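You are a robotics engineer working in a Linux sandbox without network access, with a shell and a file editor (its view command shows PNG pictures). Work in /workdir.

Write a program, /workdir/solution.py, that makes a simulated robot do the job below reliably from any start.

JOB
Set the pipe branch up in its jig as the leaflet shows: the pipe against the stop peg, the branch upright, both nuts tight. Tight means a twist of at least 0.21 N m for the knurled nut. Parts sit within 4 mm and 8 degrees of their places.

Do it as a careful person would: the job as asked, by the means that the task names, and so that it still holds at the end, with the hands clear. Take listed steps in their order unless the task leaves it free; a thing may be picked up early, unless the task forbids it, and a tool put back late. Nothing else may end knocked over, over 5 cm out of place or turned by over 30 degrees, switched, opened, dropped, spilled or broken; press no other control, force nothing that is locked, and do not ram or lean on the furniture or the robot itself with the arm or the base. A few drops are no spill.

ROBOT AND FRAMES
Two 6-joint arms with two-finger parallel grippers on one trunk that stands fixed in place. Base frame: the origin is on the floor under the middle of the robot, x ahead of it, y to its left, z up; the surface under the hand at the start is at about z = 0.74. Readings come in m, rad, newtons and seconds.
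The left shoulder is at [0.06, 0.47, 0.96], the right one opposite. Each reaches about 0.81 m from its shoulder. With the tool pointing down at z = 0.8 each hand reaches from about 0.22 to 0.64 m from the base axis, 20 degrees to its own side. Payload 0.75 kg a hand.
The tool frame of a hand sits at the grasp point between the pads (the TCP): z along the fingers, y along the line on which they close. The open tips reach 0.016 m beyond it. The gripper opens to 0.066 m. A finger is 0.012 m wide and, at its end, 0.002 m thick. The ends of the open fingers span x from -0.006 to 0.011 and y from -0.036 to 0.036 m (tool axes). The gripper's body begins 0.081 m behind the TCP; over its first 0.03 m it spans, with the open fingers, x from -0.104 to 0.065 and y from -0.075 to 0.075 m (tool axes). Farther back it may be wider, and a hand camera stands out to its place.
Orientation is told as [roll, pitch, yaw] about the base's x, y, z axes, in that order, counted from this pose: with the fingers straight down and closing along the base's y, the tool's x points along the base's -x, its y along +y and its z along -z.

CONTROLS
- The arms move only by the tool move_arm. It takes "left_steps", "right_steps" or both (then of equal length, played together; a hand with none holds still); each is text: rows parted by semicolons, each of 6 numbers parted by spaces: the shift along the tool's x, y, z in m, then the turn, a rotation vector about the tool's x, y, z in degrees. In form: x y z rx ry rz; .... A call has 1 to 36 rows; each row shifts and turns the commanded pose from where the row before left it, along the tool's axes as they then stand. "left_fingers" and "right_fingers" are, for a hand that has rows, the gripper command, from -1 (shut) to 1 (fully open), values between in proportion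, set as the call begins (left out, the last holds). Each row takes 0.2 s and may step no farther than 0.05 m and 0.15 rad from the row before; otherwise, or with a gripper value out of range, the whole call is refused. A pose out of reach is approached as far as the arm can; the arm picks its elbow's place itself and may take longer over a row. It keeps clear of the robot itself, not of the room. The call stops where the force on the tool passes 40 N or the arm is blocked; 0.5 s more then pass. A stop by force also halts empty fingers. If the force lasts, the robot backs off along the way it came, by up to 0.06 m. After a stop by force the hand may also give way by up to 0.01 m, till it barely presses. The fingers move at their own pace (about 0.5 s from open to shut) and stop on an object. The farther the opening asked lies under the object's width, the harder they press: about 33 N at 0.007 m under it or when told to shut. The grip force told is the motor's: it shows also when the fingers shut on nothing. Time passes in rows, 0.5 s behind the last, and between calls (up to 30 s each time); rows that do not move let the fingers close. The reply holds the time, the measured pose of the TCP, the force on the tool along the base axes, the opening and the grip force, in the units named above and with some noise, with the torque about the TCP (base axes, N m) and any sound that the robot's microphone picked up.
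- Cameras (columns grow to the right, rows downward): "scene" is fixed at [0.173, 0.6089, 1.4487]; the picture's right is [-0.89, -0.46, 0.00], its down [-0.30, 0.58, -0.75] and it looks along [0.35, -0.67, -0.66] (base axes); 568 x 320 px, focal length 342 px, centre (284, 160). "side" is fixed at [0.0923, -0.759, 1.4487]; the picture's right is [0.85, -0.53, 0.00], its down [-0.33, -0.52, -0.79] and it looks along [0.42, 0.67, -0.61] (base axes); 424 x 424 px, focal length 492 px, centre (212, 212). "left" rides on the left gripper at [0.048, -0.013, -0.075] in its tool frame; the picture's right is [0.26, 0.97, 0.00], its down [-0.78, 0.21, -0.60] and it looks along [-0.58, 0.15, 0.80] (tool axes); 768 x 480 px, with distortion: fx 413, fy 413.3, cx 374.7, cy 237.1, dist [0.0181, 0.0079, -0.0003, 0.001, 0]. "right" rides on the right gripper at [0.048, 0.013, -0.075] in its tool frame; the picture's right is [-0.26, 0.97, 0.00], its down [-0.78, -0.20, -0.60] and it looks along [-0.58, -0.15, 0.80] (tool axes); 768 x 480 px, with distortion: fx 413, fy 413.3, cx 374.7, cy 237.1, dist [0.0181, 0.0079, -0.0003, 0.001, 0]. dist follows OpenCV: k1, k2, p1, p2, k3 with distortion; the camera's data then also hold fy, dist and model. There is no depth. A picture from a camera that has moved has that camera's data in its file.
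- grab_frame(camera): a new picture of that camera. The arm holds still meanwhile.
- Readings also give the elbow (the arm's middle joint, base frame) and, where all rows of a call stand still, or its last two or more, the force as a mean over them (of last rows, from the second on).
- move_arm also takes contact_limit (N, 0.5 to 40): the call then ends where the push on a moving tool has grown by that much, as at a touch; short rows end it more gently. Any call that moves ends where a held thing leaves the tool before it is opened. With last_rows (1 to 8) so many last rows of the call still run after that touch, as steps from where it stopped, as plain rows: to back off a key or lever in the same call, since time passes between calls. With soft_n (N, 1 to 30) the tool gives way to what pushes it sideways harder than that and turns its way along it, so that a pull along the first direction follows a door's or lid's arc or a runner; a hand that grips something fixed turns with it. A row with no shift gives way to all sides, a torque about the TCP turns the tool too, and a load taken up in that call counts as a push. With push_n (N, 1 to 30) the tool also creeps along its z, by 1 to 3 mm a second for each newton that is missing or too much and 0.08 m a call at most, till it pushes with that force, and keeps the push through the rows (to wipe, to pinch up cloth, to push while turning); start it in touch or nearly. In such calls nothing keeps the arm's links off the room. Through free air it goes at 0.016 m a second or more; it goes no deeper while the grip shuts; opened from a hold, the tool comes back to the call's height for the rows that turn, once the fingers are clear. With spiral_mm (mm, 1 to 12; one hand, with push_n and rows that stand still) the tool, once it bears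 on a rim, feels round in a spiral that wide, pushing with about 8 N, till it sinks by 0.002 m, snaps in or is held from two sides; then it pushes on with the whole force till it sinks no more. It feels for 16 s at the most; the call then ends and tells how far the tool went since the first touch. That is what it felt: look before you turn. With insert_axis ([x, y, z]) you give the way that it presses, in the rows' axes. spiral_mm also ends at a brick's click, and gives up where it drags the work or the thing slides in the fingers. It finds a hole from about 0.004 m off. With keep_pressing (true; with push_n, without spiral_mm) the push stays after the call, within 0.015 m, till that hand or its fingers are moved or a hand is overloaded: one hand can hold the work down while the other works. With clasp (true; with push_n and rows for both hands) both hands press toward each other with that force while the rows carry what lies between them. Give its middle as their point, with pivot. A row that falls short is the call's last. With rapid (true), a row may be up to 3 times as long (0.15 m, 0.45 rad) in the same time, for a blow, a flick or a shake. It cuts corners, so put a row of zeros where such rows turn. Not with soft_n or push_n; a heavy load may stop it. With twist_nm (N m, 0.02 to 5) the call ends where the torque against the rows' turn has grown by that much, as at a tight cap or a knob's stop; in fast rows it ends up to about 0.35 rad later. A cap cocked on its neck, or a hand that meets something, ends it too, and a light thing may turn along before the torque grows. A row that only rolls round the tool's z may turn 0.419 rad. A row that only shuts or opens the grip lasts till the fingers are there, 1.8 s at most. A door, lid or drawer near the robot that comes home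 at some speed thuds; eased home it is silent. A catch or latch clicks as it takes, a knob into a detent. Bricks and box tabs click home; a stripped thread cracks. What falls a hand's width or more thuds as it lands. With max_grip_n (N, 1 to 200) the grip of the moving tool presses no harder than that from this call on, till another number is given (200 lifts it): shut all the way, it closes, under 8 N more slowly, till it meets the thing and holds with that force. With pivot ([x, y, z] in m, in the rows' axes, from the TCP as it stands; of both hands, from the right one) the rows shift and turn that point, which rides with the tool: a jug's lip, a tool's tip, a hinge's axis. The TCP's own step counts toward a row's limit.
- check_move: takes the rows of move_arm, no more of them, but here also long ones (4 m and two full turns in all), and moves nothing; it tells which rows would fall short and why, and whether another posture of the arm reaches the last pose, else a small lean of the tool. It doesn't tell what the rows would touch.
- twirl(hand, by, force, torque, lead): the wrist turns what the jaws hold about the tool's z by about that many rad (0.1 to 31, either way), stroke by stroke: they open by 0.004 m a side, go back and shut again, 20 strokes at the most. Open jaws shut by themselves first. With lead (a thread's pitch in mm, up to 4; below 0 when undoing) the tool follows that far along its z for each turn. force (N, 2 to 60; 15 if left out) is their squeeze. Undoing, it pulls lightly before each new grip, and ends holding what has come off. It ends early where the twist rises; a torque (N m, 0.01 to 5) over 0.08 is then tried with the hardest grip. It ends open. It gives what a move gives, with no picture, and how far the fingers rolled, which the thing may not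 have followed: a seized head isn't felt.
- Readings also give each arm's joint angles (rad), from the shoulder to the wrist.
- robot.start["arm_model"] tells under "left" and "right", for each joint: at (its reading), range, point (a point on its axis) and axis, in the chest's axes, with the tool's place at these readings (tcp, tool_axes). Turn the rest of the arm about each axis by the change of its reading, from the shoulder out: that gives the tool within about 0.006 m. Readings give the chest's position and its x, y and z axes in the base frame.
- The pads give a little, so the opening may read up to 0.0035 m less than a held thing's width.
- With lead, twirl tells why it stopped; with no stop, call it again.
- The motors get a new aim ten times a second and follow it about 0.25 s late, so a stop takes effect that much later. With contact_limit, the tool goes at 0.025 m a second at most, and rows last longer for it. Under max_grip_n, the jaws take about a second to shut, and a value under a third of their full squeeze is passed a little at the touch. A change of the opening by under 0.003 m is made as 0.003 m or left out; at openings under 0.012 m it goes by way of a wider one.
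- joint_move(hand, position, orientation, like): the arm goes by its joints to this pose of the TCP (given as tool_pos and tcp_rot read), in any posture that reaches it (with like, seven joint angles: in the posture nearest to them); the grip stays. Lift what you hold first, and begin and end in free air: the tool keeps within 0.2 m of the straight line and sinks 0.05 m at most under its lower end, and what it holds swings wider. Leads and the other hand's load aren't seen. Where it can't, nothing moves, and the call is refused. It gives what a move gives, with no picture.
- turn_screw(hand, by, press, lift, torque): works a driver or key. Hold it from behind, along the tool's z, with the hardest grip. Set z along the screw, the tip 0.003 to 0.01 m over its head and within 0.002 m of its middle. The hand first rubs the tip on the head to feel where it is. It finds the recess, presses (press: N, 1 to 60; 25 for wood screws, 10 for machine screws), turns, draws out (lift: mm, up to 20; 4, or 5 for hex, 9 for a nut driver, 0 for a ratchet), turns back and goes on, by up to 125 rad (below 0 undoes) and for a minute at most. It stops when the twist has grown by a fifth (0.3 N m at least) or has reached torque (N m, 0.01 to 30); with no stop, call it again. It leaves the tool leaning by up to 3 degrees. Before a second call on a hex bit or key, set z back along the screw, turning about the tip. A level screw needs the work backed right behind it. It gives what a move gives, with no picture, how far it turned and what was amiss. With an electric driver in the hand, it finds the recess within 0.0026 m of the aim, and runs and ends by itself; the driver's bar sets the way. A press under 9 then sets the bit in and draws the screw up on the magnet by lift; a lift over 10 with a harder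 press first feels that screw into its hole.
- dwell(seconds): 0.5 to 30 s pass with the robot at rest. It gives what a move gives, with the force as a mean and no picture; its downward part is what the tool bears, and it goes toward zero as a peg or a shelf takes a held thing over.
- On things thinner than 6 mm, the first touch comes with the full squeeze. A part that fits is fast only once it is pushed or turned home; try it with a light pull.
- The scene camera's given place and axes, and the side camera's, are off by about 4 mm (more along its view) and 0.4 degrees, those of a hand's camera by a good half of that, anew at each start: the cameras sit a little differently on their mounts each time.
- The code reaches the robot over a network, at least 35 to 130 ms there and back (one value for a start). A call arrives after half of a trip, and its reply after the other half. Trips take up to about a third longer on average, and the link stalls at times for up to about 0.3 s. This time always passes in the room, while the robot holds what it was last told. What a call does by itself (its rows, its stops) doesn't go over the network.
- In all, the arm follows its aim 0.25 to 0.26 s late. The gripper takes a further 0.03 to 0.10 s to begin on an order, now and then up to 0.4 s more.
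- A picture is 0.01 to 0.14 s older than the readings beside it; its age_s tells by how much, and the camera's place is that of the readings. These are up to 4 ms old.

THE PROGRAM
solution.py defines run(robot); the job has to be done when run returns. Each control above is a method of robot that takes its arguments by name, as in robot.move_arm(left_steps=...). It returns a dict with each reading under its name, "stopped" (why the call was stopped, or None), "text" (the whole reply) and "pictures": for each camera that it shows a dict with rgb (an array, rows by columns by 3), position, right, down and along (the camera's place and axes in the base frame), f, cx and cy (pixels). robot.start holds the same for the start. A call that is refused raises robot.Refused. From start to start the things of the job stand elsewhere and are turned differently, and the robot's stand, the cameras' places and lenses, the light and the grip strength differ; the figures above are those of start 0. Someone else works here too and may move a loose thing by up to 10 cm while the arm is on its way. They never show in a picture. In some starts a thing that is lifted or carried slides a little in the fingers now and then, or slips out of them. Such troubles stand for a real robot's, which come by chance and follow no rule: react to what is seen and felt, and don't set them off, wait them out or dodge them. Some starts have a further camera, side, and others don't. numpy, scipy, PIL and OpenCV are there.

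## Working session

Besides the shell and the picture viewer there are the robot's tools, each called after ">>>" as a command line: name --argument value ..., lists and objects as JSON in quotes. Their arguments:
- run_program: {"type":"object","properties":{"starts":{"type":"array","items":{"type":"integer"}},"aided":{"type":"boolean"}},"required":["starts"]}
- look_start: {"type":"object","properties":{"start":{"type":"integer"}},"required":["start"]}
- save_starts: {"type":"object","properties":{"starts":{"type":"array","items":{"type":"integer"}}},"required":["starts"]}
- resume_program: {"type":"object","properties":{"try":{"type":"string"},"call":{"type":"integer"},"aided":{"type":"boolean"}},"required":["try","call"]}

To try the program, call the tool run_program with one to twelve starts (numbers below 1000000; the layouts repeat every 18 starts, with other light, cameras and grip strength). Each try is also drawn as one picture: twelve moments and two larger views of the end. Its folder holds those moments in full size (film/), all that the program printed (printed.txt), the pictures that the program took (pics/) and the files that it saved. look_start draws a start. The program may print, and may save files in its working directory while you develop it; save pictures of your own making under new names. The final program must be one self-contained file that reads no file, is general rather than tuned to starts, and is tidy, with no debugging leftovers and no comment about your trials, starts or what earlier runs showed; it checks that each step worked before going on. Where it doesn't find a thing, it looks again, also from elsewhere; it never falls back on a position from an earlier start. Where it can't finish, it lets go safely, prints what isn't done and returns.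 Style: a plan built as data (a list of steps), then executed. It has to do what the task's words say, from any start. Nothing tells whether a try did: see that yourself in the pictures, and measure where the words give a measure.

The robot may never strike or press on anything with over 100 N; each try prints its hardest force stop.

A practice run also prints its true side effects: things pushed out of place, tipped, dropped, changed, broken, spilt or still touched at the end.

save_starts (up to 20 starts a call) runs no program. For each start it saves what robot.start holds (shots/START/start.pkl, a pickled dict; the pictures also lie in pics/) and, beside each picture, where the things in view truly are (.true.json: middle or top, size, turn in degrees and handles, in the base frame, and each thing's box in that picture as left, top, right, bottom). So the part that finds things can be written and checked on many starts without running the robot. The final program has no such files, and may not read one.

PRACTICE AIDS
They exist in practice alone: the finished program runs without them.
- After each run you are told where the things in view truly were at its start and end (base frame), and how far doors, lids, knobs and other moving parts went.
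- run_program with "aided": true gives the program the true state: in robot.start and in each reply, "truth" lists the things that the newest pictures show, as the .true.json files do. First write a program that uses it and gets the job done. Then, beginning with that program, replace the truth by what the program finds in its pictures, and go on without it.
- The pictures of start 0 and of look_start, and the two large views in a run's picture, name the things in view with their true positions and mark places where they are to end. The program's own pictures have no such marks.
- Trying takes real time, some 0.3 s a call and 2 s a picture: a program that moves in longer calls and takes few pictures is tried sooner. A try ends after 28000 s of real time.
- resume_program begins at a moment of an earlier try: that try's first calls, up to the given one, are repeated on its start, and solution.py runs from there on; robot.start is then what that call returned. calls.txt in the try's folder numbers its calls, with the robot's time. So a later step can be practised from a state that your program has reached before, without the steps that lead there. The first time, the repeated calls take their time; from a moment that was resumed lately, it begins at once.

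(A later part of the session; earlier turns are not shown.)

```bash
cd /workdir; cat src/00_head.py src/10_shapes.py src/18_hand.py
```

```text
"""Set the pipe branch up in its jig.

Lengths are in metres (drawings in millimetres), angles in radians, poses are
4 x 4 matrices in the base frame unless a name says otherwise.
"""
from contextlib import suppress
from dataclasses import dataclass
from functools import cached_property, partial
from itertools import product, takewhile

import cv2
import numpy as np
from scipy.spatial import ConvexHull
from scipy.spatial.transform import Rotation

MM = 0.001
DEG = np.pi / 180
UP = np.array([0.0, 0.0, 1.0])


# ---------------------------------------------------------------- poses

def pose(rot=None, pos=(0, 0, 0)):
    out = np.eye(4)
    if rot is not None:
        out[:3, :3] = rot
    out[:3, 3] = pos
    return out


def shift(x=0.0, y=0.0, z=0.0):
    return pose(pos=(x, y, z))


def turn(vector):
    return pose(cv2.Rodrigues(np.asarray(vector, float))[0])


def rot_x(angle):
    return turn((angle, 0, 0))


def rot_y(angle):
    return turn((0, angle, 0))


def rot_z(angle):
    return turn((0, 0, angle))


def about(point, angle):
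    """A turn about the upright through a point."""
    return shift(*point) @ rot_z(angle) @ shift(*-point)


def inverse(a):
    return pose(a[:3, :3].T, -a[:3, :3].T @ a[:3, 3])


def carry(a, points):
    return np.asarray(points, float) @ a[:3, :3].T + a[:3, 3]


def nudge(step):
    """The pose of a small step: three shifts, then a rotation vector."""
    return shift(*step[:3]) @ turn(step[3:])


def step_of(a):
    return np.r_[a[:3, 3], Rotation.from_matrix(a[:3, :3]).as_rotvec()]


def adjoint(a):
    """Takes a small step in the frame a to the same motion in a's parent frame."""
    out = np.zeros((6, 6))
    out[:3, :3] = out[3:, 3:] = a[:3, :3]
    out[:3, 3:] = np.cross(a[:3, 3], a[:3, :3].T).T
    return out


def some(points, count):
    """At most so many of the points, always the same ones."""
    return np.random.default_rng(0).permutation(points)[:count]


def unit(v):
    return v / np.maximum(np.linalg.norm(v, axis=-1, keepdims=True), 1e-12)


def wrap(angle, period=2 * np.pi):
    return (angle + period / 2) % period - period / 2


def lean(a):
    """How far the z axis of a pose leans from the vertical."""
    return np.arccos(np.clip(a[2, 2], -1, 1))


def heading(a):
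    return np.arctan2(a[1, 0] - a[0, 1], a[0, 0] + a[1, 1])


# ---------------------------------------------------------------- solids

def polygon_distance(corners, points):
    """Signed distance of plane points from a polygon, below zero inside."""
    a, side = corners, np.roll(corners, -1, 0) - corners
    dx, dy = points[:, :1] - a[:, 0], points[:, 1:] - a[:, 1]
    t = np.clip((dx * side[:, 0] + dy * side[:, 1]) / (side ** 2).sum(1), 0, 1)
    gap = np.hypot(dx - t * side[:, 0], dy - t * side[:, 1]).min(1)
    crossed = ((dy >= 0) != (dy >= side[:, 1])) & ((dx * side[:, 1] < dy * side[:, 0]) == (side[:, 1] > 0))
    return np.where(crossed.sum(1) % 2 == 1, -gap, gap)


def line_points(a, b):
    count = int(np.linalg.norm(b - a) / MM + 0.63) + 1
    return a + np.outer((np.arange(count) + 0.5) / count, b - a), np.tile(unit(b - a), (count, 1))


def loop_points(place, radius):
    """Points and tangents of the closed curve place(angle)."""
    count = int(2 * np.pi * radius / (0.7 * MM)) + 6
    angle = np.arange(count) * 2 * np.pi / count
    return place(angle), unit(place(angle + 0.01) - place(angle - 0.01))


def ring_points(radius, z):
    return loop_points(lambda a: np.c_[radius * np.cos(a), radius * np.sin(a), z + 0 * a], radius)


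class Lathe:
    """A profile of (radius, height) corners, listed anticlockwise, turned about z."""

    def __init__(self, profile, at=np.eye(4), rings=None):
        self.profile, self.at = np.array(profile, float) * MM, at
        self.rings = range(len(profile)) if rings is None else rings
        radius, z = self.profile[:, 0].max(), self.profile[:, 1]
        self.box = np.array([[-radius, -radius, z.min()], [radius, radius, z.max()]])
        self.section = self.profile.copy()
        self.section[self.profile[:, 0] == 0, 0] = -radius

    def distance(self, p):
        return polygon_distance(self.section, np.c_[np.hypot(p[:, 0], p[:, 1]), p[:, 2]])

    def creases(self):
        return [ring_points(*self.profile[k]) for k in self.rings if self.profile[k, 0] > 0]

    def outlines(self, eye):
        out = []
        for (r0, z0), (r1, z1) in zip(self.profile, np.roll(self.profile, -1, 0)):
            if z1 - z0 < 1.9 * MM or r0 == 0:
                continue
            cosine = (r0 + (r1 - r0) * (eye[2] - z0) / (z1 - z0)) / max(np.hypot(eye[0], eye[1]), 1e-9)
            if abs(cosine) < 0.95:
                for angle in np.arctan2(eye[1], eye[0]) + np.arccos(cosine) * np.array([-1, 1]):
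                    way = np.array([np.cos(angle), np.sin(angle), 0])
                    out.append(line_points(r0 * way + z0 * UP, r1 * way + z1 * UP))
        return out


class Prism:
    """A polygon in x and z, drawn out along y to both sides."""

    def __init__(self, corners, thickness, at=np.eye(4)):
        self.corners, self.half, self.at = np.array(corners, float) * MM, thickness * MM / 2, at
        self.box = np.insert([self.corners.min(0), self.corners.max(0)], 1, [-self.half, self.half], axis=1)

    def distance(self, p):
        flat, deep = polygon_distance(self.corners, p[:, ::2]), np.abs(p[:, 1]) - self.half
        return np.minimum(np.maximum(flat, deep), 0) + np.hypot(np.maximum(flat, 0), np.maximum(deep, 0))

    def creases(self):
        near, far = (np.insert(self.corners, 1, y, axis=1) for y in (-self.half, self.half))
        pairs = ((near, np.roll(near, -1, 0)), (far, np.roll(far, -1, 0)), (near, far))
        return [line_points(a, b) for starts, ends in pairs for a, b in zip(starts, ends)]

    def outlines(self, eye):
        return []


class Hull:
    """The convex hull of some corners; only the listed pairs of them count as edges."""

    def __init__(self, corners, edges=(), at=np.eye(4)):
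        self.corners, self.edges, self.at = np.array(corners, float) * MM, edges, at
        self.faces = np.unique(ConvexHull(self.corners).equations.round(7), axis=0)
        self.box = np.array([self.corners.min(0), self.corners.max(0)])

    def distance(self, p):
        return (p @ self.faces[:, :3].T + self.faces[:, 3]).max(1)

    def creases(self):
        return [line_points(self.corners[a], self.corners[b]) for a, b in self.edges]

    def outlines(self, eye):
        return []


def at_mm(x=0.0, y=0.0, z=0.0):
    return shift(x * MM, y * MM, z * MM)


def rod(radius, low, high, at=np.eye(4), rings=None):
    return Lathe([(0, low), (radius, low), (radius, high), (0, high)], at, rings)


def brick(x0, x1, y0, y1, z0, z1):
    return Prism([(x0, z0), (x1, z0), (x1, z1), (x0, z1)], y1 - y0, at_mm(y=(y0 + y1) / 2))


class Shape:
    """Solids less their bores, with the edges by which a camera knows them, true to within the roughness."""

    def __init__(self, solids, bores=(), curves=(), roughness=0.15, outlined=True):
        self.solids, self.bores, self.roughness, self.outlined = solids, bores, roughness * MM, outlined
        self.creases = list(curves) + [(carry(s.at, p), t @ s.at[:3, :3].T)
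                                       for s in (*solids, *bores) for p, t in s.creases()]
        corners = np.vstack([carry(s.at, list(product(*s.box.T))) for s in solids])
        self.box = np.array([corners.min(0), corners.max(0)])
        self.corners = np.array(list(product(*self.box.T)))
        self.middle = self.box.mean(0)
        self.radius = np.linalg.norm(self.box[1] - self.middle)

    def bored(self, p):
        """How deep points lie in a bore."""
        depth = np.full(len(p), -np.inf)
        for bore in self.bores:
            local = carry(inverse(bore.at), p)
            near = ((local > bore.box[0] - MM) & (local < bore.box[1] + MM)).all(1)
            if near.any():
                inside = bore.box[1, 0] - np.hypot(local[near, 0], local[near, 1])
                depth[near] = np.maximum(depth[near], inside)
        return depth

    def distance(self, p):
        whole = np.min([s.distance(carry(inverse(s.at), p)) for s in self.solids], axis=0)
        return np.maximum(whole, self.bored(p))

    def lattice(self, step, margin=0.0):
        """Points on a grid through the shape's box, and their distances from the shape."""
        low, high = self.box[0] - margin, self.box[1] + margin
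        axes = [np.linspace(a, b, int((b - a) / step) + 2) for a, b in zip(low, high)]
        points = np.stack(np.meshgrid(*axes), -1).reshape(-1, 3)
        return points, np.concatenate([self.distance(p) for p in np.array_split(points, len(points) // 20000 + 1)])

    @cached_property
    def skin(self):
        points, distance = self.lattice(2 * MM)
        return points[(distance < 0.3 * MM) & (distance > -2 * MM)]

    @cached_property
    def halo(self):
        points, distance = self.lattice(4 * MM, 12 * MM)
        return points[(distance > 7 * MM) & (distance < 12 * MM)]

    def edges(self, eye):
        """Points, tangents and the number of the edge that each belongs to."""
        edges = self.creases + [(carry(s.at, p), t @ s.at[:3, :3].T) for s in self.solids if self.outlined
                                for p, t in s.outlines(carry(inverse(s.at), eye))]
        number = np.concatenate([np.full(len(p), k) for k, (p, _) in enumerate(edges)])
        return np.vstack([p for p, _ in edges]), np.vstack([t for _, t in edges]), number

    def hides(self, points, eye):
        """Which points the shape hides from the eye."""
        hidden = np.zeros(len(points), bool)
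        share = np.r_[0.01, 0.03, np.linspace(0.06, 0.97, 12)]
        for solid in self.solids:
            back = inverse(solid.at)
            start = carry(back, points)
            way = carry(back, eye) - start + 1e-12
            low, high = (solid.box[0] - start) / way, (solid.box[1] - start) / way
            enter = np.maximum(np.minimum(low, high).max(1), 0)
            leave = np.minimum(np.maximum(low, high).min(1), 1)
            rays = np.flatnonzero((leave > enter + 0.002) & ~hidden)
            if len(rays):
                t = enter[rays, None] + (leave - enter)[rays, None] * share
                probe = (start[rays, None] + t[..., None] * way[rays, None]).reshape(-1, 3)
                inside = solid.distance(probe) < -0.12 * MM
                if self.bores and inside.any():
                    inside[inside] = self.bored(carry(solid.at, probe[inside])) < -0.12 * MM
                hidden[rays] = inside.reshape(t.shape).any(1)
        return hidden


# ---------------------------------------------------------------- the hand

WIDEST = 66 * MM
PINCH = at_mm(3.0, 0, 9.5)      # the middle of what the pads grip, in the tool frame
TIP = at_mm(4.2, 0, 15.8)       # the end of the shut fingers


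def finger_tips(opening):
    """The ends of both fingers, with the edges that the hand's camera sees sharply."""
    corners = [(9.2, 0, 15.8), (-0.8, 0, 15.8), (9.2, 1.7, 15.8), (-0.8, 1.7, 15.8),
               (17, 4.4, -25), (17, 20.7, -25), (-15.2, 4, -25), (-15.2, 20.7, -25)]
    return Shape([Hull([(x, side * (y + opening / MM / 2 - 0.1), z) for x, y, z in corners],
                       [(0, 1), (0, 4), (2, 5), (1, 6)]) for side in (1, -1)])


def finger_hulls(opening):
    """Convex solids that together enclose both fingers."""
    wedge = [(x, y, 15.8) for x in (9.2, -0.8) for y in (0, 1.7)] + list(product((19.9, -20.5), (5.7, 27.7), [-40]))
    knuckle = [(18.3 + 10.3 * np.cos(a), y, -49.6 + 10.3 * np.sin(a))
               for a in np.arange(12) * np.pi / 6 for y in (5.8, 26)]
    root = list(product((-26, 21), (6, 26), (-40, -80)))
    return [Hull([(x, side * (y + opening / MM / 2), z) for x, y, z in corners])
            for side in (1, -1) for corners in (wedge, knuckle, root)]


def box_points(xs, ys, zs, step):
    points, distance = Shape([brick(*xs, *ys, *zs)]).lattice(step * MM)
    return points[distance > -0.1 * MM]


def finger_points(opening):
    """Points on the ends of both fingers."""
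    points = []
    for back in (0, 4, 8, 14, 20, 28, 36, 46, 56, 66, 78):
        share = min(back / 56, 1)
        for x, y, side in product(np.linspace(-4 - 17 * share, 9.5 + 17 * share, 3 + back // 14),
                                  (5 * share, 2 + 26 * share), (1, -1)):
            points.append((x, side * (y + opening / MM / 2), 16 - back))
    return np.array(points) * MM


# The gripper's rail, camera, bracket and wrist.
HAND_POINTS = np.vstack([box_points((-31, 28), (-75, 75), (-105, -77), 19),
                         box_points((28, 66), (-36, 36), (-105, -70), 18),
                         box_points((-104, -50), (-22, 22), (-135, -88), 23),
                         box_points((-35, 35), (-35, 35), (-200, -130), 35)])
```

```bash
cd /workdir; cat src/20_things.py src/25_belief.py src/30_vision.py
```

```text
# ---------------------------------------------------------------- the jig and its parts
# The world frame lies on the table under the middle of the clamped pipe, with the pipe along y.

PLATE_TOP = 16
DOWEL_X, DOWEL_Y = 36.15, 98
STUD_X, STUD_Y, STUD_TOP = 36.15, 60, PLATE_TOP + 91.1
HEEL_X, HEEL_TOP = 68.1, PLATE_TOP + 62.4
PEG_Y = -128.55
PIPE_RADIUS = 21.2
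PIPE_AXIS = PLATE_TOP + 41.9


def jig_shape():
    def on_plate(x, y):
        return at_mm(x, y, PLATE_TOP)

    solids = [brick(-58, 85.8, -154.9, 154.9, 0, PLATE_TOP)]
    dowel = [(0, 0), (3.8, 0), (3.8, 11.7), (2.65, 15.1), (0, 15.1)]
    stud = [(0, 0), (3.8, 0), (3.8, 89.5), (3.1, 91.1), (0, 91.1)]
    heel = [(0, 0), (7.85, 0), (7.85, 62.3), (3, 62.3), (3, 73.7), (1.5, 76), (0, 76)]
    for end in (-1, 1):
        solids += [Lathe(stud, on_plate(STUD_X, end * STUD_Y), rings=[1, 3]),
                   Lathe(heel, on_plate(HEEL_X, end * STUD_Y), rings=[1, 2, 5])]
        for side in (-1, 1):
            solids += [Lathe(dowel, on_plate(side * DOWEL_X, end * DOWEL_Y), rings=[1, 3]),
                       rod(5.2, 0, 1.3, on_plate(13.9 + side * 59.9, end * 142.9), rings=[2])]
    return Shape(solids, [rod(5.9, 0, PLATE_TOP, at_mm(y=PEG_Y), rings=[2])])


def vee_shape():
    half = [(46.1, 0), (46.1, 9.7), (26.15, 9.7), (26.15, 34), (22.1, 34)]
    outline = half + [(0, 11.9)] + [(-x, z) for x, z in half[::-1]]
    return Shape([Prism(outline, 24)], [rod(4.3, 0, 9.7, at_mm(x)) for x in (-DOWEL_X, DOWEL_X)])


def strap_shape():
    return Shape([brick(-45.2, 45.2, -10.9, 10.9, 0, 9.7)],
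                 [rod(4.55, 0, 9.7, at_mm(2.5)), rod(3.5, 0, 9.7, at_mm(34.4))])


def cut_curve(radius, pipe_radius, pipe_axis):
    """Where an upright cylinder meets the top of a pipe that lies along x at that height."""
    r, big = radius * MM, pipe_radius * MM
    return loop_points(lambda a: np.c_[r * np.cos(a), r * np.sin(a),
                                       pipe_axis * MM + np.sqrt(big ** 2 - (r * np.sin(a)) ** 2)], r)


ALONG_X = rot_y(np.pi / 2)
PIPE_HOLE = Shape([rod(PIPE_RADIUS, -120, 120, ALONG_X, rings=[])], curves=[cut_curve(10, PIPE_RADIUS, 0)],
                  outlined=False)


def pipe_shape():
    mouths = [ring_points(19 * MM, end * 120 * MM) for end in (-1, 1)]
    curves = [(carry(ALONG_X, p), carry(ALONG_X, t)) for p, t in mouths] + PIPE_HOLE.creases
    return Shape([rod(PIPE_RADIUS, -120, 120, ALONG_X)], curves=curves)


def saddle_shape():
    profile = [(7.9, 0), (16.9, 0), (16.9, 29.3), (16.2, 30), (11.55, 30), (10.85, 29.3), (10.85, 16.3), (7.9, 16.3)]
    mouth = rod(21.6, -20, 20, at_mm(z=-13.75) @ ALONG_X, rings=[])
    return Shape([Lathe(profile, rings=[2, 5, 7])], [mouth], [cut_curve(16.9, 21.8, -13.75)])


def flange_shape():
    profile = [(10.9, 0), (16, 0), (16, 8), (28.85, 8), (28.85, 18), (7.8, 18), (7.8, 12), (10.9, 12)]
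    return Shape([Lathe(profile)], [rod(2.8, 8, 18, rot_z(a * DEG) @ at_mm(22.25)) for a in (45, 135, 225, 315)])


def peg_shape():
    profile = [(0, 0), (4.2, 0), (5.8, 1.6), (5.8, 14.2), (7.96, 14.2), (7.96, 61), (7.06, 61.9), (0, 61.9)]
    return Shape([Lathe(profile, rings=[1, 2, 4, 6])])


def branch_shape():
    profile = [(7.9, 0), (9.3, 0), (10.5, 1.3), (10.5, 58.7), (9.3, 60), (7.9, 60)]
    return Shape([Lathe(profile, rings=[0, 2, 3, 4, 5])])


def nut_shape():
    profile = [(4.22, 0), (7.7, 0), (7.7, 6.25), (15.05, 6.25), (15.05, 15.3), (14.05, 16.15), (4.22, 16.15)]
    return Shape([Lathe(profile, rings=[0, 1, 2, 3, 5, 6])], roughness=0.3)


JIG = jig_shape()


def turns(count):
    return np.array([rot_z(2 * np.pi * k / count) for k in range(count)])


class Kind:
    """A kind of part, with its mass in kg.

    clarity: the support that a close picture usually gives its edges.
    twins: the turns that leave it as it was; lookalikes: those that change only its details.
    rests: the ways in which it can lie, the usual one first.
    pinches: (frame whose y is the closing line, width in mm, cost), one for each set of twins.
    """

    def __init__(self, name, shape, tint, clarity, mass, twins, rests, pinches, lookalikes=turns(1)):
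        self.name, self.shape, self.tint, self.clarity, self.mass = name, shape, tint, clarity, mass
        self.twins, self.lookalikes, self.round = twins, lookalikes, len(twins) > 12
        self.rests = [shift(z=-carry(r, shape.skin)[:, 2].min()) @ r for r in rests]
        ways = [rot_y(angle) @ inverse(PINCH) for angle in np.arange(0, 360, 7.5) * DEG]
        grips = [(frame @ way, width * MM, cost) for frame, width, cost in pinches for way in ways
                 if shape.distance(carry(frame @ way, HAND_POINTS)).min() > 12 * MM
                 and shape.distance(carry(frame @ way, finger_points((width + 3) * MM))).min() > 0]
        self.grips, self.widths, self.costs = (np.array(column) for column in zip(*grips))

    def misfit(self, a, b):
        """The distance and the angle between two poses, twins counting as the same."""
        distance = np.linalg.norm(carry(a, self.shape.middle) - carry(b, self.shape.middle))
        between = inverse(a) @ b @ self.twins
        cosine = between[:, 2, 2] if self.round else (np.trace(between, axis1=1, axis2=2) - 2) / 2
        return distance, np.arccos(np.clip(cosine.max(), -1, 1))


def across(places, width, headings=(0,), spin=rot_z):
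    """Pinches at these places, each (x, z, cost), closing at these headings in degrees."""
    return [(at_mm(x, 0, z) @ spin(angle * DEG), width, cost) for x, z, cost in places for angle in headings]


def endwise(x, z, width):
    """Pinches from head to foot, a last resort for a part that has fallen over."""
    return across([(x, z, 8)], width, (90, -90), rot_x)


UPRIGHT, ON_SIDE, ON_HEAD = np.eye(4), rot_x(np.pi / 2), rot_x(np.pi)
ROLLS = np.array([rot_x(angle * DEG) for angle in range(0, 360, 20)])

VEE = Kind("vee block", vee_shape(), "orange", 0.6, 0.31, turns(2), [UPRIGHT, ON_SIDE, ON_HEAD],
           across([(0, 24, 0)], 52, [90]) + across([(17, 15, 0.3), (-17, 15, 0.3), (0, 10, 0.6)], 24)
           + endwise(24, 17, 34))
PEG = Kind("stop peg", peg_shape(), "red", 0.5, 0.085, turns(24), [UPRIGHT, ON_SIDE, ON_HEAD],
           across([(0, 42, 0), (0, 52, 0.3), (0, 57, 1.5), (3, 42, 3), (-3, 42, 3)], 16) + endwise(0, 31, 62))
PIPE = Kind("pipe", pipe_shape(), "grey", 0.68, 0.52, turns(2), [UPRIGHT],
            across([(0, 0, 0), (12, 0, 1), (-12, 0, 1)], 42, range(0, 180, 10), rot_x), ROLLS)
SADDLE = Kind("saddle", saddle_shape(), "dark", 0.6, 0.1, turns(2), [UPRIGHT, ON_SIDE, ON_HEAD],
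              across([(0, 18.5, 0), (0, 22.5, 0.5)], 34, range(0, 180, 15)), turns(12)[:6])
STRAP = Kind("strap", strap_shape(), "dark", 0.7, 0.14, turns(1), [UPRIGHT],
             across([(x, z, ((x - 2.5) / 16) ** 2 + (z - 8) / 3) for x in (-22, -8, 8, 22) for z in (8, 9.5, 11)],
                    22, (0, 180)), turns(2))
NUT = Kind("nut", nut_shape(), "brass", 0.6, 0.06, turns(24), [UPRIGHT, ON_HEAD, ON_SIDE],
           across([(0, 11, 0.3), (0, 13, 0), (0, 4.8, 3)], 30))
BRANCH = Kind("branch pipe", branch_shape(), "dark", 0.55, 0.07, turns(24), [UPRIGHT, ON_SIDE],
              across([(0, 40, 0), (0, 50, 0.3), (0, 55, 1.5), (2, 40, 3), (-2, 40, 3)], 21) + endwise(0, 30, 60))
FLANGE = Kind("flange", flange_shape(), "light", 0.65, 0.2, turns(4), [UPRIGHT, ON_HEAD, ON_SIDE],
              across([(0, 13, 0), (0, 15, 0.4), (0, 6.8, 3)], 58, range(0, 90, 15)), turns(24)[:6])


# ---------------------------------------------------------------- what is believed

def doubt(millimetres, degrees, frame=np.eye(4)):
    """The covariance of a small step, told by its spreads in a frame."""
    sizes = np.r_[np.broadcast_to(millimetres, 3) * MM, np.broadcast_to(degrees, 3) * DEG]
    return adjoint(frame) @ np.diag(sizes ** 2) @ adjoint(frame).T


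@dataclass(eq=False)
class Guess:
    """A pose, or six joint offsets, with its place in the belief."""
    value: np.ndarray
    index: slice


class Belief:
    """A Kalman filter over the small errors of all guesses.

    A measured step depends on them through links: pairs of a guess and a 6 x 6 matrix.
    """

    def __init__(self):
        self.guesses = []
        self.cov = np.zeros((0, 0))

    def add(self, value, spread):
        guess = Guess(value, slice(len(self.cov), len(self.cov) + 6))
        self.guesses.append(guess)
        self.cov = np.pad(self.cov, (0, 6))
        self.fade(guess, 0, spread)
        return guess

    def fade(self, guess, kept, spread):
        """Keeps only a share of what is known of a guess's error, and adds new doubt."""
        self.cov[guess.index] *= kept
        self.cov[:, guess.index] *= kept
        self.cov[guess.index, guess.index] += spread

    def reset(self, guess, value, spread):
        guess.value = value
        self.fade(guess, 0, spread)

    def slope(self, links):
        out = np.zeros((6, len(self.cov)))
        for guess, matrix in links:
            out[:, guess.index] += matrix
        return out

    def spread(self, links):
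        slope = self.slope(links)
        return slope @ self.cov @ slope.T

    def learn(self, links, info, pull):
        slope = self.slope(links)
        shared = self.cov @ slope.T
        gain = shared @ np.linalg.inv(np.eye(6) + info @ slope @ shared)
        change = gain @ pull
        self.cov = self.cov - gain @ info @ shared.T
        self.cov = (self.cov + self.cov.T) / 2
        for guess in self.guesses:
            step = change[guess.index]
            guess.value = guess.value + step if guess.value.ndim == 1 else guess.value @ nudge(step)

# ---------------------------------------------------------------- pictures

class Picture:
    """One camera picture, with its lens."""

    def __init__(self, data):
        self.rgb = data["rgb"]
        self.size = np.array(self.rgb.shape[1::-1])
        self.focal = np.array([data["f"], data.get("fy", data["f"])])
        self.centre = np.array([data["cx"], data["cy"]])
        self.dist = np.array(data.get("dist", np.zeros(5)), float)
        axes = Rotation.from_matrix(np.array([data["right"], data["down"], data["along"]]).T)
        self.told = pose(axes.as_matrix(), data["position"])
        tone = cv2.GaussianBlur(100 * np.sqrt((self.rgb.astype(np.float32) + 12) / 255), (0, 0), 0.8)
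        self.slopes = [cv2.Sobel(tone, cv2.CV_32F, *d, scale=1 / 8) for d in ((1, 0), (0, 1))]
        self.grain = float(np.median(np.linalg.norm(self.slopes[0][::4, ::4], axis=2))) + 0.05
        self.fingers = []
        self.open_view = np.ones(self.rgb.shape[:2], np.uint8)

    @cached_property
    def colours(self):
        """Log red and log blue against green, and log brightness."""
        log = np.log(cv2.GaussianBlur(self.rgb.astype(np.float32), (0, 0), 1.0) + 8)
        return np.dstack([log[..., 0] - log[..., 1], log[..., 2] - log[..., 1], log.mean(2)]).astype(np.float16)

    def cover(self, hulls, seen_at):
        """Notes the hand's own fingers, convex solids whose frame lies at seen_at before the camera."""
        for hull in hulls:
            self.fingers.append(hull.faces @ inverse(seen_at))
            p = carry(seen_at, hull.corners)
            pixels = p[:, :2] / np.maximum(p[:, 2:], 3 * MM) * self.focal + self.centre
            cv2.fillConvexPoly(self.open_view, cv2.convexHull(np.rint(pixels).astype(np.int32)), 0)
        self.open_view = cv2.erode(self.open_view, np.ones((7, 7), np.uint8))

    def sees(self, p):
        """Which points in the camera's frame are in the picture and not behind a finger."""
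        seen = self.shows(self.project(p))
        for faces in self.fingers:
            rate = p @ faces[:, :3].T + 1e-12
            reach = (0.6 * MM - faces[:, 3]) / rate
            enter = np.where(rate < 0, reach, 0).max(1)
            leave = np.where(rate > 0, reach, 1).min(1)
            seen &= enter > np.minimum(leave, 1)
        return seen

    def project(self, p):
        """Pixels of points in the camera's frame; far outside where they can't be seen."""
        depth = np.maximum(p[..., 2], 1e-4)
        x, y = p[..., 0] / depth, p[..., 1] / depth
        k1, k2, p1, p2, k3 = self.dist
        r2 = np.minimum(x * x + y * y, 3)
        gain = 1 + r2 * (k1 + r2 * (k2 + r2 * k3))
        u = x * gain + 2 * p1 * x * y + p2 * (r2 + 2 * x * x)
        v = y * gain + 2 * p2 * x * y + p1 * (r2 + 2 * y * y)
        return np.where(p[..., 2:] > 0.01, np.stack([u, v], -1) * self.focal + self.centre, -1e4)

    def shows(self, pixels, border=3):
        return ((pixels > border) & (pixels < self.size - 1 - border)).all(-1)

    def edge_strength(self, pixels, normals, offsets):
        """How clearly the picture has an edge across each normal, at these offsets along it."""
        across = along = 0
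        tangents = normals[:, ::-1] * [1, -1]
        for aside in (-1.3, 0, 1.3):
            at = (pixels + aside * tangents)[:, None] + offsets[:, None] * normals[:, None]
            gx, gy = (cv2.remap(s, at.astype(np.float32), None, cv2.INTER_LINEAR) for s in self.slopes)
            across = across + gx * normals[:, None, :1] + gy * normals[:, None, 1:]
            along = along + gx * tangents[:, None, :1] + gy * tangents[:, None, 1:]
        across, along = (np.linalg.norm(g, axis=2) / (3 * self.grain) for g in (across, along))
        return across, across ** 2 / (across ** 2 + 5 * along ** 2 + 1e-6)


@dataclass
class Trace:
    """The visible edge points of a shape in a picture."""
    points: np.ndarray
    pixels: np.ndarray
    normals: np.ndarray
    edge: np.ndarray
    slope: np.ndarray       # pixels along the normal for a small step of the shape in its own frame


def trace(picture, shape, seen_at, screens=(), spacing=4.0):
    """seen_at is the shape's pose in the camera's frame; screens are (shape, pose) that may hide it."""
    eye = inverse(seen_at)[:3, 3]
    points, tangents, edge = shape.edges(eye)
    pixels = picture.project(carry(seen_at, points))
    way = (picture.project(carry(seen_at, points + tangents * 1e-4)) - pixels) * 10
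    length = np.linalg.norm(way, axis=1)
    keep = picture.shows(pixels) & (length > 0.2)
    count = np.floor(np.cumsum(np.where(keep, length, 0)) / spacing)
    keep = np.flatnonzero(keep & (np.diff(count, prepend=-1) > 0))
    keep = keep[picture.sees(carry(seen_at, points[keep])) & (shape.bored(points[keep]) < 0.1 * MM)]
    keep = keep[~shape.hides(points[keep], eye)]
    nearer = points + 3 * MM * unit(eye - points)       # where two things touch, neither hides the other's edge
    for screen, at in screens:
        keep = keep[~screen.hides(carry(inverse(at) @ seen_at, nearer[keep]), inverse(at)[:3, 3])]
    points, pixels, normals = points[keep], pixels[keep], unit(way[keep])[:, ::-1] * [1, -1]
    moved = picture.project(carry(seen_at, points[:, None] + 1e-5 * np.eye(3))) - pixels[:, None]
    pull = (moved * normals[:, None]).sum(2) / 1e-5
    return Trace(points, pixels, normals, edge[keep], np.c_[pull, np.cross(points, pull)])


def edge_peaks(picture, traced, reach):
    """The likeliest edges along each normal: their offsets and how much each counts."""
    offsets = np.arange(-reach - 1, reach + 1.1, 0.5)
    strength, aligned = picture.edge_strength(traced.pixels, traced.normals, offsets)
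    before, here, after = strength[:, :-4], strength[:, 2:-2], strength[:, 4:]
    peak = (here >= strength[:, 1:-3]) & (here > strength[:, 3:-1]) & (here > before) & (here > after)
    offset = offsets[2:-2] + 0.5 * (before - after) / np.minimum(before + after - 2 * here, -1e-6)
    clear = np.maximum(here - 1, 0)
    weight = peak * aligned[:, 2:-2] * clear / (clear + 3)
    best = np.argsort(-weight, axis=1)[:, :min(6, 2 + reach // 3)]
    return np.take_along_axis(np.where(peak, offset, 0), best, 1), np.take_along_axis(weight, best, 1)


@dataclass
class Fit:
    """Where a shape lies in the camera's frame, and how well the picture tells it."""
    at: np.ndarray
    step: np.ndarray        # the step from the guess, in the shape's frame
    info: np.ndarray        # information from the picture about that step, ...
    pull: np.ndarray        # ... and info times the step that the picture alone would take
    support: float          # mean weight of the edges found under the shape's edge points
    count: int
    score: float

    @property
    def good(self):
        return self.count >= 20 and self.support > 0.3

    @property
    def plain(self):
        return self.count >= 50 and self.support > 0.4


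CLUTTER = 0.12      # the weight of the edges that chance puts near a point
PAR = 0.8           # what a point has to score to speak for a fit


def converge(slope, offset, weight, share, starts, widths):
    """Draws trial steps (in standard deviations) onto the edges through ever narrower windows."""
    steps = starts
    for width in widths:
        miss = offset - (steps @ slope.T)[..., None]
        near = weight * np.exp(-0.5 * (miss / width) ** 2)
        total = near.sum(2)
        aim = (near * offset).sum(2) / (total + 1e-9)
        trust = share * total / (total + CLUTTER) / width ** 2
        info = (slope.T * trust[:, None]) @ slope + np.eye(slope.shape[1])
        steps = np.linalg.solve(info, ((trust * aim) @ slope)[..., None])[..., 0]
    score = (share * (np.log1p(total / CLUTTER) - PAR)).sum(1) - 0.5 * (steps ** 2).sum(1)
    best = score.argmax()
    return steps[best], trust[best], aim[best], total[best], score[best]


def trial_steps(slope, offset, weight, share, start, reach):
    """The most promising of many steps along the directions that move the outline most."""
    _, sizes, ways = np.linalg.svd(slope / np.sqrt(len(slope)), full_matrices=False)
    ways = ways[:4][sizes[:4] > 0.8]
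    if not len(ways):
        return start[None]
    draws = np.random.default_rng(0).normal(size=(min(40 * 5 ** len(ways), 3000), len(ways)))
    steps = start + 1.2 * draws @ ways
    few = np.arange(0, len(slope), 1 + len(slope) // 250)
    width = np.clip(sizes[0] / 5, 1.2, 3)
    grid = np.arange(-reach - 8, reach + 9)
    near = weight[few, None] * np.exp(-0.5 * ((grid[:, None] - offset[few, None]) / width) ** 2)
    table = (share[few, None] * len(slope) / len(few)) * np.log1p(near.max(2) / (2 * CLUTTER))
    column = np.clip(np.rint(steps @ slope[few].T) - grid[0], 0, len(grid) - 1).astype(int)
    score = table[np.arange(len(few)), column].sum(1) - 0.5 * (steps ** 2).sum(1)
    return np.vstack([start, steps[np.argsort(-score)[:11]]])


def fit(picture, shape, guess, spread, screens=(), start=np.zeros(6), rounds=3):
    """Fits a shape to the picture's edges.

    guess is its pose in the camera's frame and spread the covariance
    of the step that may be needed from there; the search begins at the step start.
    """
    values, vectors = np.linalg.eigh(spread)
    root = (vectors * np.sqrt(np.maximum(values, 0)))[:, values > 1e-14]
    step = np.linalg.pinv(root) @ start
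    for number in range(rounds):
        at = guess @ nudge(root @ step)
        traces = trace(picture, shape, at, screens)
        if len(traces.edge) < 8:
            return Fit(guess, np.zeros(6), np.zeros((6, 6)), np.zeros(6), 0.0, 0, 0.0)
        slope = traces.slope @ root
        blur = np.percentile(np.linalg.norm(slope, axis=1), 80)
        fine = np.hypot(0.65, shape.roughness * np.median(np.linalg.norm(traces.slope[:, :3], axis=1)))
        reach = int(np.clip(3 * blur, 1, (42, 5, 1)[min(number, 2)]) + 4 * fine + 0.5)
        offset, weight = edge_peaks(picture, traces, reach)
        share = 1 / (1 + 0.08 * np.bincount(traces.edge)[traces.edge])
        starts, widths = step[None], [1.4 * fine, 1.15 * fine, fine, fine]
        offset = offset + (slope @ step)[:, None]
        if number == 0:
            starts = trial_steps(slope, offset, weight, share, step, reach)
        if number < 2:
            widths = [w for w in (3.0, 2.4, 1.9, 1.5, 1.2) if widths[0] < w < min(blur + 0.5, reach / 4)] + widths
        step, trust, aim, found, score = converge(slope, offset, weight, share, starts, widths)
    weighted = traces.slope.T * trust
    return Fit(guess @ nudge(root @ step), root @ step, weighted @ traces.slope, weighted @ aim,
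               float(np.minimum(found, 1).mean()), len(found), float(score))
```

```bash
cd /workdir; cat src/40_arm.py src/45_view.py
```

```text
# ---------------------------------------------------------------- the arms

UPPER_ARM, ELBOW_BEND, FOREARM, HAND = 0.30585, 11.227 * DEG, 0.3, 0.1998
SHOULDER = np.array([0.06, 0.47, 0.96])
TOOL_DOWN = pose(np.diag([-1.0, 1.0, -1.0]))
JOINTS_LOW = np.array([-0.9, -1.2, 0.52, -2.6, 0.17, -2.97])
JOINTS_HIGH = np.array([1.9, 1.19, 2.75, 2.6, 2.1, 2.97])
OFFSET_SPREAD = np.array([1.0, 0.6, 0.6, 2.5, 1.3, 4.5]) * DEG
SLACK = doubt(0.6, 0.15, at_mm(z=-100))
# Forces on the tool that the joints' friction alone does not explain: a light push, a firm one, and a block.
LIGHT, FIRM, BLOCKED = 5.5, 16, np.array([24, 24, 12])
# Near full stretch a small move of the elbow needs the shoulder to turn back through its wide band of friction.
ALL_JOINTS, BUT_ELBOW = [0, 1, 2, 3, 4, 5], [0, 1, 3, 4, 5]


class Trouble(Exception):
    """Something did not go as planned."""


def burdens(q, mass):
    """Measures of how hard the arm's weight and a load of so many kg pull on the shoulder and on the elbow."""
    _, shoulder, elbow, forearm, wrist, _ = np.moveaxis(q, -1, 0)
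    slope = shoulder + elbow
    upper, fore = UPPER_ARM * np.sin(shoulder + ELBOW_BEND), FOREARM * np.sin(slope)
    hand = HAND * (np.cos(wrist) * np.sin(slope) + np.sin(wrist) * np.cos(forearm) * np.cos(slope))
    return upper + 0.56 * fore + 0.19 * hand + 0.69 * mass * (upper + fore + hand), mass * (fore + hand)


def reserve(q, mass):
    """By how much more the shoulder's command may lead it in a lift before its motor has no more to give."""
    return 0.063 - 0.092 * burdens(q, mass)[0]


class Arm:
    """One arm. Its joints are told as they read, its poses as they truly are in the world."""

    def __init__(self, robot, name, belief, base):
        self.robot, self.name, self.belief, self.base = robot, name, belief, base
        self.sign = 1 if name == "right" else -1
        self.shoulder = SHOULDER * [1, -self.sign, 1]
        self.offsets = belief.add(np.zeros(6), np.diag(OFFSET_SPREAD ** 2))
        self.slack = belief.add(np.eye(4), SLACK)
        self.joints = None
        self.read(robot.start)
        self.command, self.aim = self.joints, self.told      # what it was last told, in its joints and as a pose
        self.told_mount = inverse(self.told) @ Picture(robot.start["pictures"][name]).told
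        self.mount = belief.add(self.told_mount, doubt([2, 2, 3.5], 0.25))
        self.wood = None            # the colour of the table in its camera
        self.calibrated = False
        self.load = None            # the part that the fingers hold, ...
        self.width = WIDEST         # ... and its width between them

    # kinematics

    def frames(self, q):
        """The frames of the six joints and of the tool, in the base frame."""
        s = self.sign
        waist = shift(*self.shoulder) @ rot_z(s * q[0])
        elbow = waist @ rot_y(q[1] + ELBOW_BEND) @ shift(z=UPPER_ARM) @ rot_y(q[2] - ELBOW_BEND - np.pi / 2)
        wrist = elbow @ shift(FOREARM) @ rot_x(s * q[3])
        tool = wrist @ rot_y(q[4]) @ rot_x(s * q[5]) @ shift(HAND) @ rot_y(np.pi / 2)
        return waist, elbow, wrist, tool

    def forward(self, q):
        return self.frames(q)[-1]

    def jacobian(self, q):
        """The step of the tool, in its own frame, for a small turn of each joint."""
        waist, elbow, wrist, tool = self.frames(q)
        axes = ((waist, 5, self.sign), (waist, 4, 1), (elbow, 4, 1), (wrist, 3, self.sign), (wrist, 4, 1),
                (tool, 5, self.sign))
        return np.array([sign * adjoint(inverse(tool) @ frame)[:, k] for frame, k, sign in axes]).T

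    def backward(self, tools):
        """The joints that put the tool at these poses in the base frame; NaN out of reach."""
        rot = tools[..., :3, :3]
        x, y, z = np.moveaxis(tools[..., :3, 3] - HAND * rot[..., 2] - self.shoulder, -1, 0)
        cosine = (x * x + y * y + z * z - UPPER_ARM ** 2 - FOREARM ** 2) / (2 * UPPER_ARM * FOREARM)
        bend = np.arccos(np.where(abs(cosine) <= 1, cosine, np.nan))
        waist = np.arctan2(y, x)
        upper = np.arctan2(np.hypot(x, y), z) - np.arctan2(FOREARM * np.sin(bend), UPPER_ARM + FOREARM * cosine)
        slope = upper + bend
        along = np.stack([np.sin(slope) * np.cos(waist), np.sin(slope) * np.sin(waist), np.cos(slope)], -1)
        aside = np.stack([-np.sin(waist), np.cos(waist), 0 * waist], -1)
        n = np.stack([along, aside, np.cross(along, aside)], -2) @ rot
        return np.stack([self.sign * waist, upper - ELBOW_BEND, bend + ELBOW_BEND,
                         self.sign * np.arctan2(n[..., 1, 2], -n[..., 2, 2]), np.arccos(np.clip(n[..., 0, 2], -1, 1)),
                         self.sign * np.arctan2(n[..., 0, 1], -n[..., 0, 0])], -1)

    def joints_for(self, hands):
        return self.backward(inverse(self.base.value) @ hands @ inverse(self.slack.value)) - self.offsets.value

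    def hand_at(self, joints):
        return self.base.value @ self.forward(joints + self.offsets.value) @ self.slack.value

    @property
    def hand(self):
        return self.hand_at(self.joints)

    def outwards(self, point):
        """The level way from the shoulder to a point of the world."""
        return (point - carry(self.base.value, self.shoulder)) * [1, 1, 0]

    def room(self, hands):
        """How far the joints stay inside their working range at these poses; below zero outside."""
        q = self.joints_for(hands)
        return np.nan_to_num(np.minimum(q - JOINTS_LOW, JOINTS_HIGH - q).min(-1), nan=-1)

    @property
    def mass(self):
        return self.load.kind.mass if self.load else 0.0

    def leads(self, q):
        """How far each joint's command leads it while it turns down, and up, against friction and gravity."""
        shoulder, elbow = burdens(q, self.mass)
        return 1e-3 * np.array([[-3, -13 - 92 * shoulder, -14.5 - 27 * elbow, -3.5, -5, -3.5],
                                [3, 7 - 31 * shoulder, 0.5 - 27 * elbow, 4, 4, 4.5]])

    # readings

    def read(self, reply):
        key = self.name + "_"
        rot = Rotation.from_euler("xyz", reply[key + "tcp_rot"]).as_matrix()
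        self.told = pose(rot, reply[key + "tool_pos"]) @ TOOL_DOWN
        self.opening = reply[key + "gripper_width"]
        self.force = np.array(reply[key + "force"])
        self.moment = np.array(reply[key + "moment"])
        self.arrive(np.delete(reply[key + "joint angles"], 2))

    @property
    def gripping(self):
        return -5 * MM < self.opening - self.width < 3 * MM

    @property
    def holding(self):
        return self.load is not None and self.gripping

    def arrive(self, joints):
        """Takes on a new posture, in which less is known of the arm's slack."""
        if self.joints is not None:
            kept = np.exp(-np.sqrt(np.abs(joints - self.joints).max() / 0.3))
            self.slack.value = nudge(kept * step_of(self.slack.value))
            self.belief.fade(self.slack, kept, (1 - kept ** 2) * SLACK)
        self.joints = joints

    # motion

    def send(self, path, fingers=None, **options):
        """Commands a path of joints, a row for each; returns why it was stopped, if it was."""
        if fingers is not None:
            options[self.name + "_fingers"] = float(np.clip(2 * fingers / WIDEST - 1, -1, 1))
        for first in range(0, len(path), 36):
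            rows, aim = [], self.aim
            for command in path[first:first + 36]:
                step = step_of(inverse(aim) @ self.forward(command))
                row = np.r_[step[:3].round(4), (step[3:] / DEG).round(2)]
                aim = aim @ nudge(row * [1, 1, 1, DEG, DEG, DEG])
                rows.append(" ".join(f"{value:.4f}" for value in row))
            try:
                reply = self.robot.move_arm(**{self.name + "_steps": "; ".join(rows)}, **options)
            except self.robot.Refused as refusal:
                return str(refusal)
            stopped = self.accept(reply, command, aim)
            if stopped:
                self.settle()
                return stopped
        return None

    def order(self, command):
        """Commands a nearby posture outright, free of the small errors that rows add up."""
        aim = self.forward(command)
        angles = Rotation.from_matrix((aim @ TOOL_DOWN)[:3, :3]).as_euler("xyz")
        reply = self.robot.joint_move(hand=self.name, position=aim[:3, 3].tolist(), orientation=angles.tolist(),
                                      like=np.insert(command, 2, 0).tolist())
        return self.accept(reply, command, aim)

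    def accept(self, reply, command, aim):
        self.read(reply)
        stopped = reply["stopped"]
        if not stopped and ("out of reach" in reply["text"] or (self.told - aim)[2, 3] > 0.03):
            stopped = "it does not get where it is told to"
        self.command, self.aim = (self.joints, self.told) if stopped else (command, aim)
        return stopped

    def settle(self):
        """Gives the arm a known command that keeps it where it is."""
        with suppress(self.robot.Refused):
            self.order(self.joints + self.leads(self.joints).mean(0))

    def check(self, stopped):
        if stopped:
            raise Trouble(f"the {self.name} arm was stopped: {stopped}")

    def move(self, path, **options):
        self.check(self.send(path, **options))

    def set_fingers(self, opening):
        self.move([self.command] * 4, fingers=opening)

    @property
    def lag(self):
        """From the tool to where it is commanded to be."""
        return (self.aim - self.told)[:3, 3]

    # long moves

    def commands_for(self, path):
        """The commands that lead the joints along a path."""
        if not np.abs(np.diff([self.joints, *path], axis=0)).max() < 1.5:
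            raise Trouble("the way is out of reach")
        commands = [self.command]
        lead, moved = self.command - self.joints, np.zeros(6)
        for before, joints in zip([self.joints, *path], path):
            moved = np.clip(moved + joints - before, -0.005, 0.005)
            down, up = self.leads(joints)
            lead = np.where(moved > 0.003, up, np.where(moved < -0.003, down, np.clip(lead, down, up)))
            commands.append(joints + lead)
        return np.array(commands)

    def rows_for(self, a, b, pace):
        step = step_of(inverse(self.forward(a)) @ self.forward(b))
        return max(np.linalg.norm(step[:3]) / pace, np.linalg.norm(step[3:]) / min(0.13, 6 * pace + 0.02),
                   np.abs(b - a).max() / 0.2, (a - b)[1] / max(2 * reserve(a - self.leads(a)[0], self.mass), 0.006))

    def paced(self, path, pace):
        """Rows for a path of the joints that start and stop softly, at a pace in metres a row."""
        commands = self.commands_for(path)
        length = np.r_[0, np.cumsum([self.rows_for(a, b, pace) + 1e-6 for a, b in zip(commands, commands[1:])])]
        count = int(length[-1] + 2.7)
        steps = np.minimum(np.minimum(np.arange(1, count + 1), np.arange(count, 0, -1) - 0.3) / 2, 1)
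        marks = np.cumsum(steps) / steps.sum() * length[-1]
        return np.array([np.interp(marks, length, column) for column in commands.T]).T

    def path_through(self, stops):
        """Straight in the joints from each posture to the next."""
        return np.vstack([np.linspace(a, b, int(np.abs(b - a).max() / 0.04) + 5)[1:]
                          for a, b in zip([self.joints, *stops], stops)])

    def swing(self, stops, **options):
        self.move(self.paced(self.path_through(stops), 0.035), **options)

    def glide(self, goal, pace=0.015):
        """Takes the hand straight to a pose."""
        start = self.hand
        step = step_of(inverse(start) @ goal)
        count = int(max(np.linalg.norm(step[:3]) / 0.004, np.linalg.norm(step[3:]) / 0.03)) + 1
        hands = np.array([start @ nudge(step * (k + 1) / count) for k in range(count)])
        self.move(self.paced(self.joints_for(hands), pace))

    def lift(self, height, pace=0.01):
        goal = shift(z=height) @ self.hand
        for _ in range(3):
            self.glide(goal, pace)
            if (goal - self.hand)[2, 3] < 0.35 * height:
                return
        raise Trouble(f"the {self.name} arm cannot lift its load")

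    def circle(self, hand, axis, first, last, fingers, pace=0.015, **options):
        """Sets the fingers, then takes a pose of the hand round an upright axis from one angle to another."""
        angles = np.linspace(first, last, int(abs(last - first) / 0.04) + 2)[1:]
        path = self.paced(self.joints_for(np.array([about(axis, angle) @ hand for angle in angles])), pace)
        return self.send(np.vstack([self.command, self.command, path]), fingers, **options)

    def hover(self, goal, height, aside=np.zeros(3)):
        """Takes the hand so far above and aside of a nearby pose that it can get there without the elbow."""
        joints = self.joints_for(goal) - self.dip(height) + self.turns_for(PINCH[:3, 3], aside)
        try:
            stopped = self.order(self.commands_for([joints])[-1])
        except self.robot.Refused:
            stopped = self.send(self.paced([joints], 0.01))
        self.check(stopped)

    # small moves, of a point key that is given in the hand's frame

    def slope(self, key):
        """How the point shifts and the hand turns in the world for a small turn of each joint."""
        return adjoint(pose(self.hand[:3, :3]) @ shift(*-key)) @ self.jacobian(self.joints + self.offsets.value)

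    def turns_for(self, key, way, twist=np.zeros(3), joints=BUT_ELBOW):
        """The turns of some joints that shift the point that way, and twist the hand as far as they can."""
        weights, turns = np.repeat([1, 0.03], 3), np.zeros(6)
        turns[joints] = np.linalg.lstsq(weights[:, None] * self.slope(key)[:, joints], weights * np.r_[way, twist])[0]
        return turns

    def dip(self, depth):
        """The turn of the shoulder that lowers the hand so far."""
        return np.eye(6)[1] * depth / np.hypot(*(self.told[:3, 3] - self.shoulder)[:2])

    def miss(self, goal, key, twisting=False):
        """How far the hand is aside of a pose and above it, and the turns that would leave only a dip to it.

        Unless twisting, they mend no more of the hand's attitude than a heading that has strayed.
        """
        hand = self.hand
        twist = step_of(goal @ inverse(hand))[3:]
        if not twisting:
            twist = (twist - np.clip(twist, -0.7 * DEG, 0.7 * DEG)) * UP
        turns = self.turns_for(key, carry(goal, key) - carry(hand, key), twist)
        height, turns[1] = turns[1] / self.dip(1)[1], 0
        return np.linalg.norm(self.slope(key)[:2] @ turns), height, turns

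    def inch(self, turns):
        """Turns the joints' command slowly."""
        step = self.jacobian(self.joints) @ turns
        count = int(max(np.linalg.norm(step[:3]) / (1.2 * MM), np.linalg.norm(step[3:]) / 0.006)) + 1
        self.move(np.linspace(self.command, self.command + turns, count + 1)[1:])

    def lower(self, depth, turns):
        """Dips the hand while other joints turn, first taking up what the shoulder's friction would swallow."""
        idle = (self.joints + self.leads(self.joints)[1] - self.command)[1] - 0.008
        self.inch(turns + self.dip(depth) + np.eye(6)[1] * max(idle, 0) * (depth > 0))

    def push(self, key, way, joints=BUT_ELBOW):
        self.inch(self.turns_for(key, way, joints=joints))

    def stir(self, key, radius):
        """Takes the command once round a level circle, and back to its middle."""
        angles = np.linspace(0, 2.5 * np.pi, 21)[1:]
        reach = radius * np.minimum(np.minimum(np.arange(1, 21), np.arange(19, -1, -1)) / 3, 1)
        self.move([self.command + self.turns_for(key, carry(rot_z(a), (r, 0, 0))) for r, a in zip(reach, angles)])

    def creep(self, goal, key, within, above=0.0):
        """Lines the hand up over a pose and lowers it till it is so far above, in small steps."""
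        free_lag = self.lag
        for count in range(16):
            aside, height, turns = self.miss(goal, key, count < 2)
            height -= above
            held_back = np.hypot(*(self.lag - free_lag)[:2]) > 8 * MM
            if (aside < within or held_back) and height < within + 0.3 * above + 0.4 * MM:
                return
            if (np.r_[np.abs(self.force[:2]), self.force[2]] > BLOCKED).any():
                raise Trouble(f"something is in the way of the {self.name} hand")
            on_line = aside < 2 * within + 0.25 * height
            depth = np.clip(0.7 * height + 0.3 * MM, 0, 6 * MM) * on_line
            self.lower(depth, 0.85 * turns * (aside > 0.7 * within))


# ---------------------------------------------------------------- looking

FIT_TRUST = 0.4     # neighbouring edge points share their errors
# How far a held part may have slid in the fingers, in mm and degrees: hardly, a little, a long way.
SLIDES = [([0.5, 0.1, 0.5], [0.3, 1, 0.3]), ([3, 0.3, 3], [2, 6, 2]), ([8, 0.4, 8], [3, 16, 3])]
SWINGS = np.array([0, 9, -9, 18, -18, 28, -28, 40, -40]) * DEG       # and how far it may have swung between them


class View:
    """A picture from a hand's camera, with the posture in which it was taken."""

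    def __init__(self, arm, data):
        self.arm, self.opening = arm, arm.opening
        self.picture = Picture(data)
        self.joints = arm.backward(self.picture.told @ inverse(arm.told_mount))
        self.picture.cover(finger_hulls(arm.opening), inverse(arm.mount.value))
        self.resume()

    def resume(self):
        """Makes this the view that the belief about the arm speaks of."""
        self.arm.arrive(self.joints)
        self.camera = self.arm.hand @ self.arm.mount.value
        return self

    def links(self, place):
        """How the errors of the arm make a thing at this place in the world seem to move."""
        arm, back = self.arm, inverse(place)
        joints = self.joints + arm.offsets.value
        tool = arm.base.value @ arm.forward(joints)
        return [(arm.base, -adjoint(back @ arm.base.value)),
                (arm.offsets, -adjoint(back @ tool) @ arm.jacobian(joints)),
                (arm.slack, -adjoint(back @ tool @ arm.slack.value)),
                (arm.mount, -adjoint(back @ self.camera))]

    def match(self, shape, seen_at, spread, screens=(), tries=1):
        """Fits a shape within a spread, from other starts too while the fit is poor."""
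        back = inverse(self.camera)
        screens = [(other, back @ at) for other, at in screens]
        rng = np.random.default_rng(tries)
        best = fit(self.picture, shape, seen_at, spread, screens)
        for _ in range(tries - 1):
            if best.support > 0.5:
                break
            start = rng.multivariate_normal(np.zeros(6), spread, check_valid="ignore")
            best = max(best, fit(self.picture, shape, seen_at, spread, screens, start), key=lambda f: f.score)
        return best

    def learn(self, links, found, plainly=False):
        if found.plain if plainly else found.good:
            self.arm.belief.learn(links, FIT_TRUST * found.info, FIT_TRUST * found.pull)
            self.camera = self.arm.hand @ self.arm.mount.value
        return found

    def check_mount(self):
        """Learns from the fingers' edges how the camera sits on the hand."""
        mount = self.arm.mount
        links = [(mount, -adjoint(mount.value))]
        hulls, self.picture.fingers = self.picture.fingers, []
        found = self.match(finger_tips(self.opening), inverse(mount.value), self.arm.belief.spread(links))
        self.picture.fingers = hulls
        return self.learn(links, found)

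    def check_jig(self, screens=(), tries=1):
        """Learns from the jig where the camera is."""
        links = self.links(np.eye(4))
        return self.learn(links, self.match(JIG, inverse(self.camera), self.arm.belief.spread(links), screens, tries))

    def discover_jig(self, start):
        """Moves the guesses by a first, long step to the jig, without growing surer of them."""
        belief = self.arm.belief
        unsure, links = belief.cov, self.links(np.eye(4))
        found = self.learn(links, fit(self.picture, JIG, inverse(self.camera), belief.spread(links), start=start))
        belief.cov = unsure
        return found

    def follow_swing(self, part, screens):
        """Guesses afresh how a part sits in this hand if another way fits the picture clearly better."""
        mount, belief = self.arm.mount.value, self.arm.belief
        pinch = inverse(part.guess.value) @ PINCH
        spread, slide = belief.spread([(part.guess, np.eye(6))]) + doubt(0.3, 0.3), doubt(*SLIDES[1], pinch)
        stayed = self.match(part.kind.shape, inverse(mount) @ part.guess.value, spread, screens)
        swung = max((self.match(part.kind.shape, inverse(mount) @ PINCH @ rot_y(angle) @ inverse(pinch),
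                                spread + slide, screens) for angle in SWINGS), key=lambda found: found.score)
        if swung.plain and swung.score > stayed.score + 10:
            belief.reset(part.guess, mount @ swung.at, slide)

    def check_part(self, part, screens=(), tries=1):
        """Learns where a part is, on the table or in this hand; beside a load, only from a plain fit."""
        if part is self.arm.load:
            self.follow_swing(part, screens)
            seen_at = inverse(self.arm.mount.value) @ part.guess.value
            links = [(part.guess, np.eye(6)), (self.arm.mount, -adjoint(inverse(seen_at)))]
        else:
            seen_at = inverse(self.camera) @ part.at
            links = [(part.guess, np.eye(6)), *self.links(part.at)]
        found = self.match(part.kind.shape, seen_at, self.arm.belief.spread(links), screens, tries)
        return self.learn(links, found, plainly=self.arm.load is not None)

    def try_pose(self, shape, at, spread, screens=()):
        """Fits a shape near a pose and learns nothing."""
        return self.match(shape, inverse(self.camera) @ at, spread + self.arm.belief.spread(self.links(at)), screens)
```

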